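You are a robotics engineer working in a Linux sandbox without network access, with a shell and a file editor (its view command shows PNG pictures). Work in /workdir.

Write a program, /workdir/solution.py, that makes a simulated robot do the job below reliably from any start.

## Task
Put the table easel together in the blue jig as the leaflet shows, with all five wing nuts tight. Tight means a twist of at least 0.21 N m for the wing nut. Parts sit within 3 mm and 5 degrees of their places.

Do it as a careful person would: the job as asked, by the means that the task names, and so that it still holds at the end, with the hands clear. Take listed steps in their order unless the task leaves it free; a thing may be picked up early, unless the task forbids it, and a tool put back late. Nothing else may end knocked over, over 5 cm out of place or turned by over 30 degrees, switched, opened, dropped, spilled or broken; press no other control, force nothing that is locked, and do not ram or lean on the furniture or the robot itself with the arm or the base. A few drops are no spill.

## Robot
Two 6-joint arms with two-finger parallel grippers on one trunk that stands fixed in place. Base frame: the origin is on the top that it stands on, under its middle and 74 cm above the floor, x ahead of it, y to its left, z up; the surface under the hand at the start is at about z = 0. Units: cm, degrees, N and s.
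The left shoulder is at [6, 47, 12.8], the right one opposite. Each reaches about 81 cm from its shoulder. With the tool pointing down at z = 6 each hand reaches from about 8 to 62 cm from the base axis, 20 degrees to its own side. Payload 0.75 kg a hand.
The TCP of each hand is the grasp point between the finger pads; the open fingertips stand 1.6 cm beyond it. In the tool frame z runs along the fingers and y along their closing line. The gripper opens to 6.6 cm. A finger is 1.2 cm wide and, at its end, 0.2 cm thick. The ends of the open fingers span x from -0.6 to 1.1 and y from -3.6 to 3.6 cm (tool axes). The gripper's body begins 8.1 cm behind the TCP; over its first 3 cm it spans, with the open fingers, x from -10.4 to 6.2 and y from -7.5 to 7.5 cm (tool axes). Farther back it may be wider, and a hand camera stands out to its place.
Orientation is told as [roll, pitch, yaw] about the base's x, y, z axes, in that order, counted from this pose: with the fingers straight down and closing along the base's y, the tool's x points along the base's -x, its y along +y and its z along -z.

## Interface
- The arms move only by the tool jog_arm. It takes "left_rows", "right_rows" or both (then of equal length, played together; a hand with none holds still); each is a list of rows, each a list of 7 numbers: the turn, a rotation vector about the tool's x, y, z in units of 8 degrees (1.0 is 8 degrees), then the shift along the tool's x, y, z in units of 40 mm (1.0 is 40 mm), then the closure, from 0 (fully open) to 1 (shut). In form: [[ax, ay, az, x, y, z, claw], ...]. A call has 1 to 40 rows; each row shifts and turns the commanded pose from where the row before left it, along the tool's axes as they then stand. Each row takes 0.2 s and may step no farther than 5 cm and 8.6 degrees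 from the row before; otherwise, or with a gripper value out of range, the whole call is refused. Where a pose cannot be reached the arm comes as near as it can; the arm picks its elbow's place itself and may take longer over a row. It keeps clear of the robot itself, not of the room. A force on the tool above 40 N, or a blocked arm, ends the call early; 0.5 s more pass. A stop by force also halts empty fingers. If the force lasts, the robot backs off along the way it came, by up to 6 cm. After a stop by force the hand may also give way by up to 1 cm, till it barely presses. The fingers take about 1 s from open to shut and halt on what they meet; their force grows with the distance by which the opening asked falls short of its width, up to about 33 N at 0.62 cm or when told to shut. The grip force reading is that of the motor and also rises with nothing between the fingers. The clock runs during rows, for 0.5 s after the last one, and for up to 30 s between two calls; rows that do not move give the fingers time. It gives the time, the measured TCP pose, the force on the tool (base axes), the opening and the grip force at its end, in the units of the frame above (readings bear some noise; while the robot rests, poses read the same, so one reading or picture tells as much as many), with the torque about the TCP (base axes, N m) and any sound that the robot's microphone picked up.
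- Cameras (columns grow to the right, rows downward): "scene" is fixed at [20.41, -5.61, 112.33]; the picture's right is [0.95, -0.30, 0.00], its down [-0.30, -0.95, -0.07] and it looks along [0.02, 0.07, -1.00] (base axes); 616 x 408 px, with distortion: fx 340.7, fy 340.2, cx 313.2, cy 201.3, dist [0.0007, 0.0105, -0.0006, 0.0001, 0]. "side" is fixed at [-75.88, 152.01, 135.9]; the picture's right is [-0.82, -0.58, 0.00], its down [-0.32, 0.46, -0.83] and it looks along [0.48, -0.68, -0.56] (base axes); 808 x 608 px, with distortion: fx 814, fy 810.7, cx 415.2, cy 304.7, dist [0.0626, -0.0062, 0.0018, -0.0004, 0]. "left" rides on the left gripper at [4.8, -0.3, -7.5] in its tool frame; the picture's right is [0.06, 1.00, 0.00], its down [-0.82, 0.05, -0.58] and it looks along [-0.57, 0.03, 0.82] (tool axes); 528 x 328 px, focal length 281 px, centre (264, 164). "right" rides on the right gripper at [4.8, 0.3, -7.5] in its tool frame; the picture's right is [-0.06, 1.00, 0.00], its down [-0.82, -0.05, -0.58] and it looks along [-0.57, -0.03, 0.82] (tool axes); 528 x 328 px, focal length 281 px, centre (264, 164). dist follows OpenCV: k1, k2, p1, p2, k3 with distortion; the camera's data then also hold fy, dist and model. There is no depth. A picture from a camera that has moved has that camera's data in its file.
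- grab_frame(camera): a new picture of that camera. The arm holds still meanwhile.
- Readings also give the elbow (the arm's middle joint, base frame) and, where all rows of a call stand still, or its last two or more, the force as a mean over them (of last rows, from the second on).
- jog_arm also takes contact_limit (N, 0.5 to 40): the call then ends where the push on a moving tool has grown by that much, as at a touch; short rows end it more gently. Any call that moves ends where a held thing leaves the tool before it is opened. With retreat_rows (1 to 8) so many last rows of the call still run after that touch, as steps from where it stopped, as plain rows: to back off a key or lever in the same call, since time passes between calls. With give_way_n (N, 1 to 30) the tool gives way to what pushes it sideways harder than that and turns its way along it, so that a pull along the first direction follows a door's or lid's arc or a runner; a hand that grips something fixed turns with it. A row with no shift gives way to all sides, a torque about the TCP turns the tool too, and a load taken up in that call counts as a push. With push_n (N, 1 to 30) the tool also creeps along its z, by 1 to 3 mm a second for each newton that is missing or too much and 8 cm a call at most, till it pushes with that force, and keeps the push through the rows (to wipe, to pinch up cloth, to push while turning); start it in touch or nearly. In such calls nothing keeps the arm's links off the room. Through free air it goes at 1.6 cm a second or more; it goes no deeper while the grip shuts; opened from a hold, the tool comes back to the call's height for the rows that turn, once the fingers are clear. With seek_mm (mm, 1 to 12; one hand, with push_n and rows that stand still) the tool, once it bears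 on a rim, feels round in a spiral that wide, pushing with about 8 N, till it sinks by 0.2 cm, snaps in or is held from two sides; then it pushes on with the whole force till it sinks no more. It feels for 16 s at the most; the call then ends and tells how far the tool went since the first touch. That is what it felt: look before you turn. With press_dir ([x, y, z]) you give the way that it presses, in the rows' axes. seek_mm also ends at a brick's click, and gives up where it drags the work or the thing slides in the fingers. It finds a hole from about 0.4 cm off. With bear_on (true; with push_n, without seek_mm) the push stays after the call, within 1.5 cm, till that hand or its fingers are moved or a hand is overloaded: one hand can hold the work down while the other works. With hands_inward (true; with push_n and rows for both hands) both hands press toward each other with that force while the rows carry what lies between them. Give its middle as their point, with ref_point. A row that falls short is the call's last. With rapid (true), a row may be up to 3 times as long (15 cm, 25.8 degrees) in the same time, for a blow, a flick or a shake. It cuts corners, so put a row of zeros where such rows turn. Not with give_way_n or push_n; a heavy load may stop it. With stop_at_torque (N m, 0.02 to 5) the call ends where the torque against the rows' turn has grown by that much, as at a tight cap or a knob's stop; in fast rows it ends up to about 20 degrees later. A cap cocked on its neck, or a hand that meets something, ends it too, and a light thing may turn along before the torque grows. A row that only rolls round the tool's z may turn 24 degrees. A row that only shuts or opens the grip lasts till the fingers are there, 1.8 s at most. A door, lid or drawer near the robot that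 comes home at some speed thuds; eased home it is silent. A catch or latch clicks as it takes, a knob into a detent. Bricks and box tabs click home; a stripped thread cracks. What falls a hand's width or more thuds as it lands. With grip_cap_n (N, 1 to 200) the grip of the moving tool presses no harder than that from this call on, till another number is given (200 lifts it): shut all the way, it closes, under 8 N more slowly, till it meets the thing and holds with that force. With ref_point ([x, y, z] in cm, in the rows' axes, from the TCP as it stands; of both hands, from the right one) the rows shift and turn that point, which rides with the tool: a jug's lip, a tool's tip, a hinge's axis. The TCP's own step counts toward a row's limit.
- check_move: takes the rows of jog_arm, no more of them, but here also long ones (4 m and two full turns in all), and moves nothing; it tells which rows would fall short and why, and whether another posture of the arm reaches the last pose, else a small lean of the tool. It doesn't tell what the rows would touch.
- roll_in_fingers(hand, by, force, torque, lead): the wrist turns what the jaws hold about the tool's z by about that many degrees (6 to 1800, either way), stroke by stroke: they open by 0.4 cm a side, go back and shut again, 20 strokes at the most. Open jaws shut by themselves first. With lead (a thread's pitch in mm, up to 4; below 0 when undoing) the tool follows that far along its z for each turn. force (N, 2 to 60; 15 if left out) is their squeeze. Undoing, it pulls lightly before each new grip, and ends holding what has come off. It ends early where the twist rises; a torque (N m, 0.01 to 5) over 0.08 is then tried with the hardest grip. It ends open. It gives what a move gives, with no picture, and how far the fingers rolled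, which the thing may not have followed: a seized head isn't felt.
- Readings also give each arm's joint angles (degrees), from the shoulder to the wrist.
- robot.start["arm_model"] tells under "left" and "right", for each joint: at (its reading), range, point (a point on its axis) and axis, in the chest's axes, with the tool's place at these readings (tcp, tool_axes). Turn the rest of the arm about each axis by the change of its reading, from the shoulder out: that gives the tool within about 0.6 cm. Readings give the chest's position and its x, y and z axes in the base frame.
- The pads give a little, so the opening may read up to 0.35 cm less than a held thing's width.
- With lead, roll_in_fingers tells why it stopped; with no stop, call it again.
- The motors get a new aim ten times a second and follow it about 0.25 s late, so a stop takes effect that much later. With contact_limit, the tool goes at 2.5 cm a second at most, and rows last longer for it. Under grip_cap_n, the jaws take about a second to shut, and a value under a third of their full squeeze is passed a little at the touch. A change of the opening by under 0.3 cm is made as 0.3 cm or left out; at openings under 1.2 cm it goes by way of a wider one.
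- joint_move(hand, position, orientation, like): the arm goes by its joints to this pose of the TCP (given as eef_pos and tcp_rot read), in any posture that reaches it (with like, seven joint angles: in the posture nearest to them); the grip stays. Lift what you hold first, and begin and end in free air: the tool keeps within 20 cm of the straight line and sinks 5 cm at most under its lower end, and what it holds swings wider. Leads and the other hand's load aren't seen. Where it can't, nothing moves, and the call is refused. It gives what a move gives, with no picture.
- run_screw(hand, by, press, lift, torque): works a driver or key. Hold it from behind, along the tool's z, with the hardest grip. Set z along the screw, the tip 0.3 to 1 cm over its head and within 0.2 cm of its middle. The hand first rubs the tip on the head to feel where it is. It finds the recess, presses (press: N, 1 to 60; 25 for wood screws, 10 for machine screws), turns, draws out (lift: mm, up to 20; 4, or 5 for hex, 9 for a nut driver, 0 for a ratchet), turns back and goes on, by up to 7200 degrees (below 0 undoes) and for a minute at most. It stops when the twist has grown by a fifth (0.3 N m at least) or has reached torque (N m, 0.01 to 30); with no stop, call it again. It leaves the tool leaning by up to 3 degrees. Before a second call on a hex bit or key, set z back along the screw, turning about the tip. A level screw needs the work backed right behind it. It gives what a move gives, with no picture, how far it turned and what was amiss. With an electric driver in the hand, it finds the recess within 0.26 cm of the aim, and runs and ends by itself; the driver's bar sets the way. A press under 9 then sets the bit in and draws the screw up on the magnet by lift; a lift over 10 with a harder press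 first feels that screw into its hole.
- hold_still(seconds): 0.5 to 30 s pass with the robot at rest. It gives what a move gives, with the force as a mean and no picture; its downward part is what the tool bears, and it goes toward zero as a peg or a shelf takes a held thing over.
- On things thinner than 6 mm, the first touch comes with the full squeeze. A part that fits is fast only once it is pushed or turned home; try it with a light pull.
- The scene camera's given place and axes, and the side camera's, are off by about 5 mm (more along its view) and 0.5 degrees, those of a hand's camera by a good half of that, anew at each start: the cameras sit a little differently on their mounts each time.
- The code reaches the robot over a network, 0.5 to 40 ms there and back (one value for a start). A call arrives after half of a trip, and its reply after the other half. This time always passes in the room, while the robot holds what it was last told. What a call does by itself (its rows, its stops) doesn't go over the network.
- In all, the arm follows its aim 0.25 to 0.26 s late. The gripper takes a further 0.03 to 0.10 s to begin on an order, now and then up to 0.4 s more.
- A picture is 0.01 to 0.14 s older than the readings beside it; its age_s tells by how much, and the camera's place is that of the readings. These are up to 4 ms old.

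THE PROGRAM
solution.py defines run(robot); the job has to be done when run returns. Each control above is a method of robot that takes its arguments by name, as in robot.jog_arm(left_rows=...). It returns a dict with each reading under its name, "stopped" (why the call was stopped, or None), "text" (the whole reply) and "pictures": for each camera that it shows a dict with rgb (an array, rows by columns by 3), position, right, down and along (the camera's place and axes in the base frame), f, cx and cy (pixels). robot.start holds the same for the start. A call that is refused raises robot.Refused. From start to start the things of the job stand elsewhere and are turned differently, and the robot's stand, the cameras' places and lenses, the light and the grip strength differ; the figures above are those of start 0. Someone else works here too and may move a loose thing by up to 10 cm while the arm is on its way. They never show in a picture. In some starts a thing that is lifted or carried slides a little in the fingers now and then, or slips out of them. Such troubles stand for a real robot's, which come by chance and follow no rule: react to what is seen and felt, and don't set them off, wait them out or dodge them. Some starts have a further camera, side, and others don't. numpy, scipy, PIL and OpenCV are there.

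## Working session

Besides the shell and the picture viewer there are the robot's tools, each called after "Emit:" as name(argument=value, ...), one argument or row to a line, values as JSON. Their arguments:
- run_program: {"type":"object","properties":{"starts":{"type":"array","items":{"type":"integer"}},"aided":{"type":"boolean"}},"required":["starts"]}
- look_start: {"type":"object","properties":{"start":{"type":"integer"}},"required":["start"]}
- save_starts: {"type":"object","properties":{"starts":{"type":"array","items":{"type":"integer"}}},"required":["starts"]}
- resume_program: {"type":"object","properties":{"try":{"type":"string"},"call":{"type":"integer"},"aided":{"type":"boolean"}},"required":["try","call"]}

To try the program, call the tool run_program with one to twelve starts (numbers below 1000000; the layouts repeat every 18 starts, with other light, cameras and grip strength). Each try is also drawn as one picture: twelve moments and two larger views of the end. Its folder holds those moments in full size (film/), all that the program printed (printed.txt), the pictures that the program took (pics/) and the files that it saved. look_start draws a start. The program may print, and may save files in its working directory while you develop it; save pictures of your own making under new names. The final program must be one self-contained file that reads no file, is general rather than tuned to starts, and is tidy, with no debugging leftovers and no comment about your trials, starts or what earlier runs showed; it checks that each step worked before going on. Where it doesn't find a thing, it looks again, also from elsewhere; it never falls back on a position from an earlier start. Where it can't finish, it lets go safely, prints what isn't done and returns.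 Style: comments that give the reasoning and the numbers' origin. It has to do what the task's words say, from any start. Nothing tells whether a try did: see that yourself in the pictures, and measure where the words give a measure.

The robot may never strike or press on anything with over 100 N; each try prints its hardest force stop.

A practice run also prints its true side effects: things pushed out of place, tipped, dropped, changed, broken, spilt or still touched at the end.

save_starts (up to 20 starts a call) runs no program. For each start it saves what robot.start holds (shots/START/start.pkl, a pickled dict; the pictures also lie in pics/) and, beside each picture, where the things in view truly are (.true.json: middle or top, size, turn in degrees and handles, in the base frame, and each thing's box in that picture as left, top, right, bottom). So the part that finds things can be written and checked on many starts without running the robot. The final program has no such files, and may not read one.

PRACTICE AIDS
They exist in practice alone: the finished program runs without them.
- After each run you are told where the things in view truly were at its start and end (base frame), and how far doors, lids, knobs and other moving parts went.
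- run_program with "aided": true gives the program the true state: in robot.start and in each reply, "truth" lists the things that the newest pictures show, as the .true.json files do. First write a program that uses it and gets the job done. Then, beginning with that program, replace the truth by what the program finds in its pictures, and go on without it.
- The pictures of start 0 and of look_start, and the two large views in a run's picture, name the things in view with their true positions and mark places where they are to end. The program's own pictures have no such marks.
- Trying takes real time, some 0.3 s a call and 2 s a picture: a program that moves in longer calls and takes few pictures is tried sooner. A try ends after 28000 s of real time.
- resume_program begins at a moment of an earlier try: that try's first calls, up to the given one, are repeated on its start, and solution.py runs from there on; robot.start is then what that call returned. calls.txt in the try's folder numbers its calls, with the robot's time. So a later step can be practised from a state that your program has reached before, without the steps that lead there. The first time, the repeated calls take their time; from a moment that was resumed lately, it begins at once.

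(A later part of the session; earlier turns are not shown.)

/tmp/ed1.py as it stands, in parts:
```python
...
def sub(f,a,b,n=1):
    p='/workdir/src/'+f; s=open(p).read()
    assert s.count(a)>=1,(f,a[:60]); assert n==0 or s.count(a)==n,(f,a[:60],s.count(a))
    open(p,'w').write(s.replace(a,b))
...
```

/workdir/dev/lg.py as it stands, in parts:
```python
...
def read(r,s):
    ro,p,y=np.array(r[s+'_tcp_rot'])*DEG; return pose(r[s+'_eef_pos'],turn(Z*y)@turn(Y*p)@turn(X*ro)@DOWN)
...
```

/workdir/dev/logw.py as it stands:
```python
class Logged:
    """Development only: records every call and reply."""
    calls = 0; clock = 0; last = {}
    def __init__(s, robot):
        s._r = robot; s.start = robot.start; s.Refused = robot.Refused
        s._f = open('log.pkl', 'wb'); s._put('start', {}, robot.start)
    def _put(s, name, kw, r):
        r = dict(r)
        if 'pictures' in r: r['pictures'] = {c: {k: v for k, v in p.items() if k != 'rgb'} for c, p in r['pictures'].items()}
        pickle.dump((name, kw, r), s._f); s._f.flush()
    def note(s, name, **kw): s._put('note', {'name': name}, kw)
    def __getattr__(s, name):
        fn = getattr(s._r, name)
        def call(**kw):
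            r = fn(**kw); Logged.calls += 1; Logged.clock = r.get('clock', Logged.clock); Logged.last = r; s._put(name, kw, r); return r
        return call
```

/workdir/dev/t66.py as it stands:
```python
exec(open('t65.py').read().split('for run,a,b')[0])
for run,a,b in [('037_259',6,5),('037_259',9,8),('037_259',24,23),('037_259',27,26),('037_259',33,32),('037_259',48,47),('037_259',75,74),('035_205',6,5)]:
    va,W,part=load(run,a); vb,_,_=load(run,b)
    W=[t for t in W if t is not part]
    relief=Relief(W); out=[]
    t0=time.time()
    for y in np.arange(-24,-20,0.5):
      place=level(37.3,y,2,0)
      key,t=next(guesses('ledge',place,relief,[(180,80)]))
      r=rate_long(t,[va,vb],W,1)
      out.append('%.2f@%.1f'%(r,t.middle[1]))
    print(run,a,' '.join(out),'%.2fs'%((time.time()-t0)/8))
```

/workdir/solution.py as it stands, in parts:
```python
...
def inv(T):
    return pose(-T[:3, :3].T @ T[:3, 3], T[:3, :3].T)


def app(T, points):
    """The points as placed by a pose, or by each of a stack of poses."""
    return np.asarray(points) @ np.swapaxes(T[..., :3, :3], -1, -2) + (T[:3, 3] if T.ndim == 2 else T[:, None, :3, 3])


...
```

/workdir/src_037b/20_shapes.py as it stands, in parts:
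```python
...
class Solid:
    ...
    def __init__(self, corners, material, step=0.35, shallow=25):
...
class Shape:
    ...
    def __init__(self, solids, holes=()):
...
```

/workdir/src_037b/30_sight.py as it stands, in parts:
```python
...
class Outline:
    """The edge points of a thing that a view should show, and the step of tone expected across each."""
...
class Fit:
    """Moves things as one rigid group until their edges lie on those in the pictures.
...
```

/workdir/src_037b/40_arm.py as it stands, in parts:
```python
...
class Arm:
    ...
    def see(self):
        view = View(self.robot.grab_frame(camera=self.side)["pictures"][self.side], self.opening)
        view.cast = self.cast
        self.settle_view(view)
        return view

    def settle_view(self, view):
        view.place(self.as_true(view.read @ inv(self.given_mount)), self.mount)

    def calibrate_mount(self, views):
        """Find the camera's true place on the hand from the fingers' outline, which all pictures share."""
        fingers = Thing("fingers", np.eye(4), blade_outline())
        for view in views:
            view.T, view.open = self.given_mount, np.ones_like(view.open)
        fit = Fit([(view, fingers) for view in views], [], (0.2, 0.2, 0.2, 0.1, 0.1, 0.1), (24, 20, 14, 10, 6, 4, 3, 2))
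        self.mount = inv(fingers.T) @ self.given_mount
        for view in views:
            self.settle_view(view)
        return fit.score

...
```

```bash
cd /workdir; python dev/build.py d e7; (timeout 400 python dev/fake.py 4 2>&1 | tail -22 | cut -c1-160); cat dev/build.py; cat dev/e7.py
```

```text
   TROUBLE {'step': 'the right leg', 'why': 'practice 2'}
Trouble with the right leg: practice 2.
4 the right leg True 260 234
4 the left leg True 318 283
4 the mast True 369 333
   route {'faults': 3, 'n': 4, 'why': 'q[] wall[[63. 26.  9.]] head2.6'}
4 the prop True 426 379
4 the washer True 475 422
   TROUBLE {'step': "the ledge's right nut", 'why': 'practice'}
Trouble with the ledge's right nut: practice.
   TROUBLE {'step': "the ledge's right nut", 'why': 'the nut does not get tight'}
Trouble with the ledge's right nut: the nut does not get tight.
   tight {'k': 0, 'M': np.float64(0.5), 'off': array([-0.,  0., -0.]), 'op': np.float64(1.5), 'lean': np.float64(0.0)}
4 the ledge's right nut True 724 618
   tight {'k': 11, 'M': np.float64(0.5), 'off': array([ 0., -0., -0.]), 'op': np.float64(1.5), 'lean': np.float64(0.0)}
4 the head rail's right nut True 890 733
   tight {'k': 11, 'M': np.float64(0.4924038765061052), 'off': array([ 0., -0., -0.]), 'op': np.float64(1.5), 'lean': np.float64(9.99999999999909)}
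4 the middle nut True 1053 848
   tight {'k': 11, 'M': np.float64(0.49627307582066454), 'off': array([ 0., -0., -0.]), 'op': np.float64(1.5), 'lean': np.float64(6.999999999996476)}
4 the ledge's left nut True 1218 963
   tight {'k': 11, 'M': np.float64(0.49878202512991204), 'off': array([ 0.,  0., -0.]), 'op': np.float64(1.5), 'lean': np.float64(4.000000000000142)}
4 the head rail's left nut True 1498 1181
import sys,glob,re
parts=sorted(glob.glob('/workdir/src/*.py'))
src=''.join(open(f).read() for f in parts)
open('/workdir/dev/core.py','w').write(src)
if len(sys.argv)>1 and sys.argv[1]!='core':
    if sys.argv[1]!='final':
        src+='\n'+open('/workdir/dev/logw.py').read().replace('class Logged','import pickle\nclass Logged')
        for x in sys.argv[1:]: src+='\n'+open(f'/workdir/dev/{x}.py').read()
    else:
        src=''.join(l for l in src.splitlines(True) if not re.match(r'\s*(if .*: )?(note|dump)\(',l))
        assert not re.search(r'\b(note|dump|tr|why_route)\(|traceback',src)
    open('/workdir/solution.py','w').write(src)
    compile(src,'solution.py','exec')
CAP=3300
class Enough(BaseException): pass
_play=Arm.play
def _capped(s,*a,**k):
    if Logged.clock>CAP: raise Enough()
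    return _play(s,*a,**k)
Arm.play=_capped
def main(b,robot): rest(b,-4)
def rest(b,first):
    n=int(os.getcwd().split('start')[-1].split('_')[0])
    if n%6==1:
        old2=Job.middle_nut
        def middle_nut(b):
            old2(b); b.fold(next(t for t in b.built if t.kind=='prop')); b.part=None
        Job.middle_nut=middle_nut
    if n%6==2:
        old3=Hands.plan_shift; done=[]
        def plan_shift(b,part,onward,enough):
            if part.kind=='nut' and not done and 100<tilt(part.T)<130 and abs(part.T[2,0])<.1:
                ground=part.corners[:,2].min()
                h=b.best_shift(part,righting_holds(part,ground),[(0,turn(X*np.pi))])
                if h: done.append(1); note('PRACTICE upside down'); return h
            return old3(b,part,onward,enough)
        Hands.plan_shift=plan_shift
    for k,(name,step,*args) in enumerate(b.steps(),-4):
        if k<first: continue
        if not b.attempt(name,step,*args):
            note('GAVE UP',step=name); b.put_back(); b.free_hands()
            if k<7 or b.troubles>MISHAPS: break
        elif k>=-1: checkpoint(b,str(k+1))
    b.stand_clear()
```

```bash
cd /workdir; python dev/build.py final; python dev/lint.py; cat src/00_head.py src/10_space.py; sed -n 1,210p src/20_shapes.py
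```

```text
"""Put the table easel together in its jig, as the leaflet shows.

The arms' readings are millimetres and degrees off, and the holes have 1 mm of
play. So each arm first calibrates itself on the jig, and every part is aimed
by a hand-camera picture that shows both it and the jig. Things are found by
their colour and measured by fitting solid models to their edges.

A part that cannot be taken straight to its seat is first stood up, pushed into
the open or laid down for the other hand. A nut is started in a firm grip and
then run tight with the fingers as a fork round its wings. Every step ends with
a check by picture or by feel; after a mishap the robot looks again and repeats it.
"""
from copy import copy
from dataclasses import dataclass, replace
from itertools import cycle, product

import cv2
import numpy as np
from scipy.optimize import least_squares
from scipy.spatial import ConvexHull

# ------------------------------------------------------------------ poses
# A pose is a 4 x 4 matrix; lengths are in cm, angles in radians.

X, Y, Z = np.eye(3)
DEG = np.pi / 180


def turn(v):
    """The rotation matrix of a rotation vector."""
    return cv2.Rodrigues(np.asarray(v, float))[0]


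def about(axis, angle):
    """The rotation matrix about axis 0, 1 or 2 for an angle; or a stack of them, for an array of angles."""
    R, i, j = np.zeros(np.shape(angle) + (3, 3)), (axis + 1) % 3, (axis + 2) % 3
    R[..., axis, axis] = 1
    R[..., i, i] = R[..., j, j] = np.cos(angle)
    R[..., j, i], R[..., i, j] = np.sin(angle), -np.sin(angle)
    return R


def turn_of(R):
    """The rotation vector of a rotation matrix."""
    v = np.array([R[2, 1] - R[1, 2], R[0, 2] - R[2, 0], R[1, 0] - R[0, 1]]) / 2
    cos = (np.trace(R[:3, :3]) - 1) / 2
    if cos < -0.9:
        return cv2.Rodrigues(np.ascontiguousarray(R[:3, :3]))[0].ravel()
    return v / np.sinc(np.arctan2(norm(v), cos) / np.pi)


def norm(v):
    return np.linalg.norm(v, axis=-1)


def unit(v):
    return v / (norm(v)[..., None] + 1e-12)


def pose(p=(0, 0, 0), R=np.eye(3)):
    T = np.zeros(np.shape(p)[:-1] + (4, 4))
    T[..., :3, :3], T[..., :3, 3], T[..., 3, 3] = R, p, 1
    return T


def level(x, y, z, yaw=0.0):
    return pose((x, y, z), turn(Z * yaw))


def inv(T):
    return pose(-T[:3, :3].T @ T[:3, 3], T[:3, :3].T)


def app(T, points):
    """The points as placed by a pose, or by each of a stack of poses."""
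    return np.asarray(points) @ np.swapaxes(T[..., :3, :3], -1, -2) + (T[:3, 3] if T.ndim == 2 else T[:, None, :3, 3])


def moved(T, step, pivot=None):
    """T shifted by step[:3] and turned by step[3:] about a pivot (its origin if none)."""
    pivot = T[:3, 3] if pivot is None else pivot
    R = turn(step[3:]) if len(step) > 3 else np.eye(3)
    return pose(R @ (T[:3, 3] - pivot) + pivot + step[:3], R @ T[:3, :3])


def raised(T, height):
    return pose(Z * height) @ T


def gap(A, B):
    """The step that moved() needs to take pose B to pose A."""
    return np.r_[A[:3, 3] - B[:3, 3], turn_of(A[:3, :3] @ B[:3, :3].T)]


def heading(v):
    return np.arctan2(v[..., 1], v[..., 0])


def tilt(T):
    """The angle in degrees between a pose's z axis and the vertical."""
    return np.arccos(np.clip(T[2, 2], -1, 1)) / DEG


# ------------------------------------------------------------------ kinematics
# Link lengths and joint ranges are those of robot.start["arm_model"]. Joint
# angles are counted alike on both arms here, the elbow's from square. The
# functions also take stacks of postures or poses, which the planning needs.

DOWN = np.diag([-1.0, 1.0, -1.0])        # the tool's axes at roll, pitch, yaw = 0
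FLANGE = turn(Y * -90 * DEG) @ DOWN
SHOULDER = {"left": np.array([6, 47, 12.8]), "right": np.array([6, -47, 12.8])}
UPPER_ARM, FOREARM, HAND = np.array([6.0, 0, 30]), 30.0, 19.975
LOWEST = np.array([-175, -104, -65, -120, 12, -175]) * DEG
HIGHEST = np.array([175, 70, 88, 120, 126, 175]) * DEG
SPAN = 59.9      # from shoulder to wrist, with the elbow 4 degrees short of its range's end


def elbow_of(side, q):
    return SHOULDER[side] + about(2, q[..., 0]) @ about(1, q[..., 1]) @ UPPER_ARM


def tool_of(side, q):
    fore = about(2, q[..., 0]) @ about(1, q[..., 1] + q[..., 2])
    hand = fore @ about(0, q[..., 3]) @ about(1, q[..., 4]) @ about(0, q[..., 5])
    return pose(elbow_of(side, q) + fore[..., 0] * FOREARM + hand[..., 0] * HAND, hand @ FLANGE)


def joints_of(side, T):
    """Joint angles, elbow up. Out of reach the elbow comes out straight, beyond its range."""
    hand = T[..., :3, :3] @ FLANGE.T
    wrist = T[..., :3, 3] - hand[..., 0] * HAND - SHOULDER[side]
    upper = norm(UPPER_ARM)
    bend = np.arccos(np.clip((norm(wrist) ** 2 - upper ** 2 - FOREARM ** 2) / (2 * upper * FOREARM), -1, 1))
    rise = np.arctan2(wrist[..., 2], norm(wrist[..., :2])) + np.arctan2(FOREARM * np.sin(bend), upper + FOREARM * np.cos(bend))
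    shoulder = np.arctan2(UPPER_ARM[2], UPPER_ARM[0]) - rise
    M = np.moveaxis(about(1, rise - bend) @ about(2, -heading(wrist)) @ hand, (-2, -1), (0, 1))
    return np.stack([heading(wrist), shoulder, bend - rise - shoulder, np.arctan2(M[1, 0], -M[2, 0]),
                     np.arccos(np.clip(M[0, 0], -1, 1)), np.arctan2(M[0, 1], M[0, 2])], -1)


def hanging(yaw, lean=(0, 0, 0)):
    """Tool axes with the fingers down and the camera looking toward yaw, then leant by a rotation vector."""
    return turn(lean) @ turn(Z * yaw) @ DOWN


# ------------------------------------------------------------------ shapes
# Every thing is a set of convex solids, each of one material. Sizes were
# measured by fitting these models to hand-camera pictures from many sides.

TABLE, WOOD, BLUE, GREY, BLACK, BRASS, STEEL, HOLE = range(8)
COLOURS = [(105, 115, 92), (205, 160, 105), (75, 100, 130), (95, 85, 85),
           (40, 38, 38), (150, 105, 30), (140, 140, 140), (45, 30, 20)]


class Solid:
    """A convex solid: its faces as planes, and points along its edges.

    An edge point is a row of place, tangent, the two faces' normals, and a
    flag for the shallow edges of round things, which show only in outline."""

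    def __init__(self, corners, material, step=0.35, shallow=25):
        corners = np.array(corners, float)
        hull = ConvexHull(corners)
        self.material = material
        self.corners = corners[hull.vertices]
        self.middle = self.corners.mean(0)
        self.radius = norm(self.corners - self.middle).max()
        self.planes = hull.equations[np.unique(np.round(hull.equations, 4) + 0.0, axis=0, return_index=True)[1]]
        edges = []
        for face, (ends, neighbours) in enumerate(zip(hull.simplices, hull.neighbors)):
            for k, other in enumerate(neighbours):
                n1, n2 = hull.equations[face, :3], hull.equations[other, :3]
                if other > face and n1 @ n2 < 0.9999:
                    a, b = corners[ends[k - 1]], corners[ends[k - 2]]
                    n = max(1, round(norm(b - a) / step))
                    edges += [[*(a + (b - a) * (i + 0.5) / n), *unit(b - a), *n1, *n2, n1 @ n2 > np.cos(shallow * DEG)]
                              for i in range(n)]
        self.edges = np.array(edges, float)

    def depth_along(self, eye, rays):
        """Where each ray from the eye enters the solid; infinite for those that miss."""
        slope = rays @ self.planes[:, :3].T
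        t = -(self.planes[:, :3] @ eye + self.planes[:, 3]) / np.where(slope == 0, 1e-9, slope)
        enter, leave = np.where(slope < 0, t, 0).max(1), np.where(slope >= 0, t, np.inf).min(1)
        return np.where(leave - enter > 0.03, enter, np.inf)

    def distance(self, points):
        """How far outside the solid the points lie (a little short of it off edges); negative inside."""
        return (points @ self.planes[:, :3].T + self.planes[:, 3]).max(-1)


class Shape:
    """Solids, and round holes given as (x, z of the mouth, radius, +1 or -1 as it faces up or down)."""

    def __init__(self, solids, holes=()):
        self.solids = solids
        a = np.arange(12) * 30 * DEG
        c, s, o = np.cos(a), np.sin(a), np.zeros(12)
        rims = [np.stack([x + r * c, r * s, z + o, -s, c, o, o, o, up + o, o, o, up + o, o], 1)
                for x, z, r, up in holes]
        self.edges = np.vstack([solid.edges for solid in solids] + rims)
        self.owner = np.concatenate([np.full(len(solid.edges), k) for k, solid in enumerate(solids)]
                                    + [np.full(12, -1)] * len(rims))
        self.material = np.array([solid.material for solid in solids] + [HOLE])[self.owner]
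        self.corners = np.vstack([solid.corners for solid in solids])
        self.middle = (self.corners.min(0) + self.corners.max(0)) / 2
        self.radius = norm(self.corners - self.middle).max()


def box(xs, ys, zs):
    return [(x, y, z) for x in xs for y in ys for z in zs]


def disc(x, z, r, n=16):
    return [(x + r * np.cos(a), r * np.sin(a), z) for a in np.arange(n) * 2 * np.pi / n]


def peg(x, foot, length, r, material=STEEL):
    top = foot + length
    return Solid(disc(x, foot, r) + disc(x, top - 0.1, r) + disc(x, top, r - 0.1), material)


def bar(half_length, half_width, height, bevel=0.2):
    """A rail's wood, with its rounded long edges."""
    xs = -half_length, half_length
    return Solid(box(xs, (-half_width, half_width), (bevel, height - bevel))
                 + box(xs, (bevel - half_width, half_width - bevel), (0, height)), WOOD, shallow=50)


def through(x, thickness, r):
    return [(x, thickness, r, 1), (x, 0, r, -1)]


# The jig's x runs from the ledge's seat to the head rail's; the origin is
# under the middle of its plate.
PLATE, RISER = 1.6, 3.8              # heights of the two seats
LEDGE_X, HEAD_X = -9.0, 9.0
LEDGE_HEIGHT, RAIL_HEIGHT = 3.4, 1.2
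LEDGE_STUD, HEAD_STUD = 9.2, 6.0     # the outer studs' distance from the middle
STUD, LONG_STUD, DOWEL = 1.9, 2.5, 1.0
SLAT, LEAF = 1.1, 0.3                # thickness of legs and mast, and of the prop's brass leaf
BOARD, STAND = 1.1, (9, -6, 1.9)      # the boards' thickness; the top of the washer's stand on the rail board
OPEN = 6.6


def jig_shape():
    def guide(xs, ys, z):
        xs, ys = sorted(xs), sorted(ys)
        return Solid(box(xs, ys, (z, z + 0.7))
                     + box((xs[0] + 0.2, xs[1] - 0.2), (ys[0] + 0.2, ys[1] - 0.2), (z + 0.9,)), WOOD)

    solids = [Solid(box((-15, 15), (-13.5, 13.5), (0.15, PLATE)), BLUE, 0.6),
              Solid(box((HEAD_X - 2.4, HEAD_X + 2.4), (-9.5, 9.5), (PLATE, RISER)), WOOD)]
    for x, z, half_width, half_length in ((HEAD_X, RISER, 1.14, 8.1), (LEDGE_X, PLATE, 1.04, 11.08)):
        for s in (1, -1):
            cheek = s * (half_length - 3.55), s * (half_length - 0.55)
            solids += [guide((x + t * half_width, x + t * (half_width + 1.12)), cheek, z) for t in (1, -1)]
            solids.append(guide((x - 1.2, x + 1.2), (s * half_length, s * (half_length + 1.12)), z))
    return Shape(solids)


NUT_BODY, WING_TIP = 0.68, (1.6, 1.22)      # the body's height and radius; a wing's outermost point
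WASHER, WASHER_RADIUS = 0.3, 0.9


def nut_shape():
    wing = [(0.43, 0.79), (0.72, 0.15), (1.45, 0.7), WING_TIP, (1.48, 1.75), (0.93, 1.76)]
    solids = [Solid(disc(0, 0, NUT_BODY, 20) + disc(0, NUT_BODY, NUT_BODY, 20), BRASS, 0.2)]
    solids += [Solid([(s * x, y, z) for x, z in wing for y in (-0.12, 0.12)], BRASS, 0.2) for s in (1, -1)]
    return Shape(solids, through(0, NUT_BODY, 0.23))


# One finger in the tool frame, its y counted from the pad: a tapering blade and a round knuckle.
TIP, TIP_X = 1.67, 0.33              # a fingertip's edge lies this far along the tool's z; its middle, along x
FINGERTIP = box((TIP_X - 0.48, TIP_X + 0.48), (0.01, 0.25), (TIP,))
MID_BLADE = box((-1.95, 1.79), (0.51, 2.44), (-3.27,))
BLADE = FINGERTIP + box((2.04,), (0.6, 3.0), (-4.5,)) + box((-2.95, 1.0), (0.78, 3.6), (-6,))
KNUCKLE = [(x, y, z) for y in (0.65, 2.6) for x, z in
           ((1.9, -3.9), (2.4, -4.3), (2.6, -4.8), (2.6, -5.4), (2.3, -5.8), (1.5, -6.6), (1.0, -4.3), (0, -7))]


def lower_blade():
    """Points all over the lowest 5 cm of a finger, for checking what it would touch."""
    tip, root = np.array(FINGERTIP), np.array(MID_BLADE)
    rings = np.concatenate([tip + share * (root - tip) for share in (0, 0.1, 0.2, 0.35, 0.5, 0.75, 1)])
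    rings = rings.reshape(-1, 2, 2, 3)
    return np.vstack([rings[:, 0] + share * (rings[:, 1] - rings[:, 0]) for share in np.linspace(0, 1, 5)]).reshape(-1, 3)


LOWER_BLADE = lower_blade()


def both_fingers(points, opening):
    points = np.array(points) + Y * opening / 2
    return np.vstack([points, points * (1, -1, 1)])


def finger_shape(opening):
    return Shape([Solid(corners, BLACK, 5) for piece in (BLADE, KNUCKLE) for corners in np.split(both_fingers(piece, opening), 2)])


def blade_outline():
    """The straight part of the open fingers' outline, which shows where the camera sits on the hand."""
    solids = [Solid(corners, BLACK, 0.15) for corners in np.split(both_fingers(FINGERTIP + MID_BLADE, OPEN), 2)]
    for solid in solids:
        solid.edges = solid.edges[solid.edges[:, 2] > -2.2]
        solid.edges[:, 12] = 1
    return Shape(solids)


# Rails run along their own x, studs up. Slats have their origin under the
# hole that goes on the head rail, and reach along -x to the ledge.
LEG_HOLE, MAST_HOLE, BORE = -18.28, -18.0, 0.35
SHAPES = {
    "jig": jig_shape(),
    "head rail": Shape([bar(8, 1.1, RAIL_HEIGHT), peg(0, RAIL_HEIGHT, LONG_STUD, 0.25)]
                       + [peg(x, RAIL_HEIGHT, STUD, 0.25) for x in (-HEAD_STUD, HEAD_STUD)]),
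    "ledge": Shape([bar(11, 1, LEDGE_HEIGHT), peg(0, LEDGE_HEIGHT, DOWEL, 0.28, WOOD)]
                   + [peg(x, LEDGE_HEIGHT, STUD, 0.25) for x in (-LEDGE_STUD, LEDGE_STUD)]),
    "leg": Shape([Solid(box((-22.92, 2.2), (-1, 1), (0, SLAT)), WOOD), Solid(box((-23.88, -22.92), (-1, 1), (0, SLAT)), BLACK)],
                 through(0, SLAT, BORE) + through(LEG_HOLE, SLAT, BORE)),
    "mast": Shape([Solid(box((-19.3, 5.3), (-1.1, 1.1), (0, SLAT)), WOOD),
                   Solid(box((5.3, 5.9), (-1.1, 1.1), (0, SLAT)) + box((6.9,), (-0.12, 0.12), (0.2, 1)), BRASS)],
                  through(0, SLAT, BORE) + through(MAST_HOLE, SLAT, BORE)),
    "prop": Shape([Solid(box((-22.2, -3.2), (-0.9, 0.9), (0, 0.9)), WOOD),
                   Solid(box((-23.15, -22.2), (-0.9, 0.9), (0, 0.9)), BLACK),
                   Solid(box((-3.1, 1), (-1, 1), (0, LEAF)), BRASS)], through(0, LEAF, 0.31)),
    "washer": Shape([Solid(disc(0, 0, WASHER_RADIUS, 24) + disc(0, WASHER, WASHER_RADIUS, 24), STEEL, 0.2)],
                    through(0, WASHER, 0.3)),
    "nut": nut_shape(),
    "lump": Shape([Solid(disc(0, 0, 1.5) + disc(0, 1.6, 1.5), BRASS)]),      # what may be a nut, seen from afar
    "rail board": Shape([Solid(box((-14, 14), (-11.5, 11.5), (0, BOARD)), GREY, 0.6)]
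                        + [Solid(box((7.5, 10.5), (y - 0.15, y + 0.15), (BOARD, STAND[2])), WOOD) for y in (-6.45, -5.55)]),
    "leg board": Shape([Solid(box((-15.5, 15.5), (-11.5, 11.5), (0, BOARD)), GREY, 0.6)]),
}


class Thing:
    def __init__(self, kind, T, shape=None):
        self.kind, self.T, self.shape = kind, T, shape or SHAPES[kind]

    @property
    def middle(self):
        return app(self.T, self.shape.middle)

    @property
    def corners(self):
        return app(self.T, self.shape.corners)

    def distance(self, points):
        own = app(inv(self.T), points)
        return np.min([solid.distance(own) for solid in self.shape.solids], 0)
```

```bash
cd /workdir; grep -n "\.distance(" solution.py; grep -n "calibrate_mount" solution.py; grep -n "\.rgb\b" solution.py | cut -c1-120; python - <<'E'
import ast,re
src=open('/workdir/solution.py').read(); t=ast.parse(src)
defs=[n.name for c in ast.walk(t) if isinstance(c,ast.ClassDef) for n in c.body if isinstance(n,ast.FunctionDef)]
attrs={n.attr for n in ast.walk(t) if isinstance(n,ast.Attribute) and isinstance(n.ctx,ast.Load)}
print('methods unused',[d for d in defs if d not in attrs and d[0]!='_'])
st={n.attr for n in ast.walk(t) if isinstance(n,ast.Attribute) and isinstance(n.ctx,ast.Store)}
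print('attrs unused',st-attrs)
names={n.id for n in ast.walk(t) if isinstance(n,ast.Name) and isinstance(n.ctx,ast.Load)}
print('top unused',[n.name for n in t.body if isinstance(n,(ast.FunctionDef,ast.ClassDef)) and n.name not in names])
# default args never passed
for f in ast.walk(t):
    if isinstance(f,ast.FunctionDef) and f.args.defaults and f.name!='__init__':
        args=[a.arg for a in f.args.args if a.arg!='self']; nd=len(f.args.defaults)
        calls=[c for c in ast.walk(t) if isinstance(c,ast.Call) and getattr(c.func,'attr',getattr(c.func,'id',''))==f.name]
        for i,a in enumerate(args):
            if i>=len(args)-nd and not any(len(c.args)>i or any(isinstance(x,ast.Starred) for x in c.args) or any(k.arg==a for k in c.keywords) for c in calls): print('default never passed',f.name,a)
E
grep -n "every" solution.py | cut -c1-140; wc solution.py
```

```text
352:        return np.min([solid.distance(own) for solid in self.shape.solids], 0)
1115:    def calibrate_mount(self, views):
1227:        arm.calibrate_mount(views)
1247:        arm.calibrate_mount(views)
397:        self.rgb, self.opening = picture["rgb"], opening
399:        self.size = np.array(self.rgb.shape[1::-1])
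400:        self.smooth = cv2.GaussianBlur(self.rgb.astype(np.float32), (0, 0), 0.7)
404:        self.open = np.ones(self.rgb.shape[:2], bool)
methods unused []
attrs unused set()
top unused ['run']
default never passed bar bevel
default never passed place margin
4:play. So each arm first calibrates itself on the jig, and every part is aimed
446:    def __init__(self, view, thing, world, every=1):
453:        chosen = np.flatnonzero(np.where(edges[:, 12] > 0, rim, first | second))[::every]
525:    def __init__(self, pairs, world, doubt, radii=(6, 4, 3, 2, 2), axes=np.eye(3), every=1):
533:                self.outlines = [Outline(view, thing, world, every) for view, thing in pairs]
717:    """Turns of a wing nut: its axis at these tilts, toward every step round; and these spins about that axis."""
940:            # An aim past a joint's range would stop the call, and might do so for every way out of an odd posture.
985:        # Falling a little short does no harm, since every next step starts from the readings.
1776:        """Bring the held part to goal, low over everything else."""
2131:        # A wrist that is still wound up as the fingers open loses that part of its command, and every later row its aim.
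  2222  16525 121581 solution.py
```

```bash
cd /workdir; grep -n "\.distance(\|every" dev/d.py dev/dry.py dev/logw.py dev/fake.py dev/off.py dev/vw.py src/*.py | grep -v "#" | cut -c1-150; cat > /tmp/e.py <<'E'
exec(open('/tmp/ed1.py').read())
sub('20_shapes.py','''
    def distance(self, points):
        """How far outside the solid the points lie (a little short of it off edges); negative inside."""
        return (points @ self.planes[:, :3].T + self.planes[:, 3]).max(-1)
''','')
sub('20_shapes.py','''
    def distance(self, points):
        own = app(inv(self.T), points)
        return np.min([solid.distance(own) for solid in self.shape.solids], 0)
''','')
sub('30_sight.py','def __init__(self, view, thing, world, every=1):','def __init__(self, view, thing, world):')
sub('30_sight.py','first | second))[::every]','first | second))')
sub('30_sight.py','axes=np.eye(3), every=1):','axes=np.eye(3)):')
sub('30_sight.py','Outline(view, thing, world, every)','Outline(view, thing, world)')
sub('40_arm.py','''        fit = Fit([(view, fingers) for view in views], [], (0.2''','''        Fit([(view, fingers) for view in views], [], (0.2''')
sub('40_arm.py','''            self.settle_view(view)
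        return fit.score
''','''            self.settle_view(view)
''')
E
python /tmp/e.py; python dev/build.py final; python dev/lint.py; grep -n "Fit(" solution.py | wc -l; sed -n '/^class Relief/,/^# ---/p' solution.py | tail -5; grep -n "^class Relief" -B6 solution.py
```

```text
dev/logw.py:2:    """Development only: records every call and reply."""
src/00_head.py:4:play. So each arm first calibrates itself on the jig, and every part is aimed
src/20_shapes.py:208:        return np.min([solid.distance(own) for solid in self.shape.solids], 0)
src/30_sight.py:70:    def __init__(self, view, thing, world, every=1):
src/30_sight.py:77:        chosen = np.flatnonzero(np.where(edges[:, 12] > 0, rim, first | second))[::every]
src/30_sight.py:149:    def __init__(self, pairs, world, doubt, radii=(6, 4, 3, 2, 2), axes=np.eye(3), every=1):
src/30_sight.py:157:                self.outlines = [Outline(view, thing, world, every) for view, thing in pairs]
src/35_find.py:162:    """Turns of a wing nut: its axis at these tilts, toward every step round; and these spins about that axis."""
src/60_handle.py:324:        """Bring the held part to goal, low over everything else."""
13
    def headroom(self, points, reach=0):
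        """How far the points could sink before one of them touches."""
        return (points[..., 2] - self.under(points, reach)).min(-1)

# ------------------------------------------------------------------ measuring in pictures
341-
342-    @property
343-    def corners(self):
344-        return app(self.T, self.shape.corners)
345-
346-
347:class Relief:
```

```bash
cd /workdir/dev; python t66.py | head -2; cd ..; python dev/build.py final; cp solution.py final_038.py; cp -r src src_038; grep -n "note(\|dump(\|truth\|open(" solution.py
```

```text
037_259 6 0.60@-21.4 0.62@-21.4 0.61@-21.4 0.60@-21.4 0.62@-21.4 0.60@-21.4 0.61@-21.4 0.41@-20.9 0.02s
037_259 9 0.22@-22.3 0.63@-21.5 0.63@-21.5 0.63@-21.4 0.63@-21.5 0.33@-20.9 0.28@-20.4 0.28@-20.4 0.02s
```

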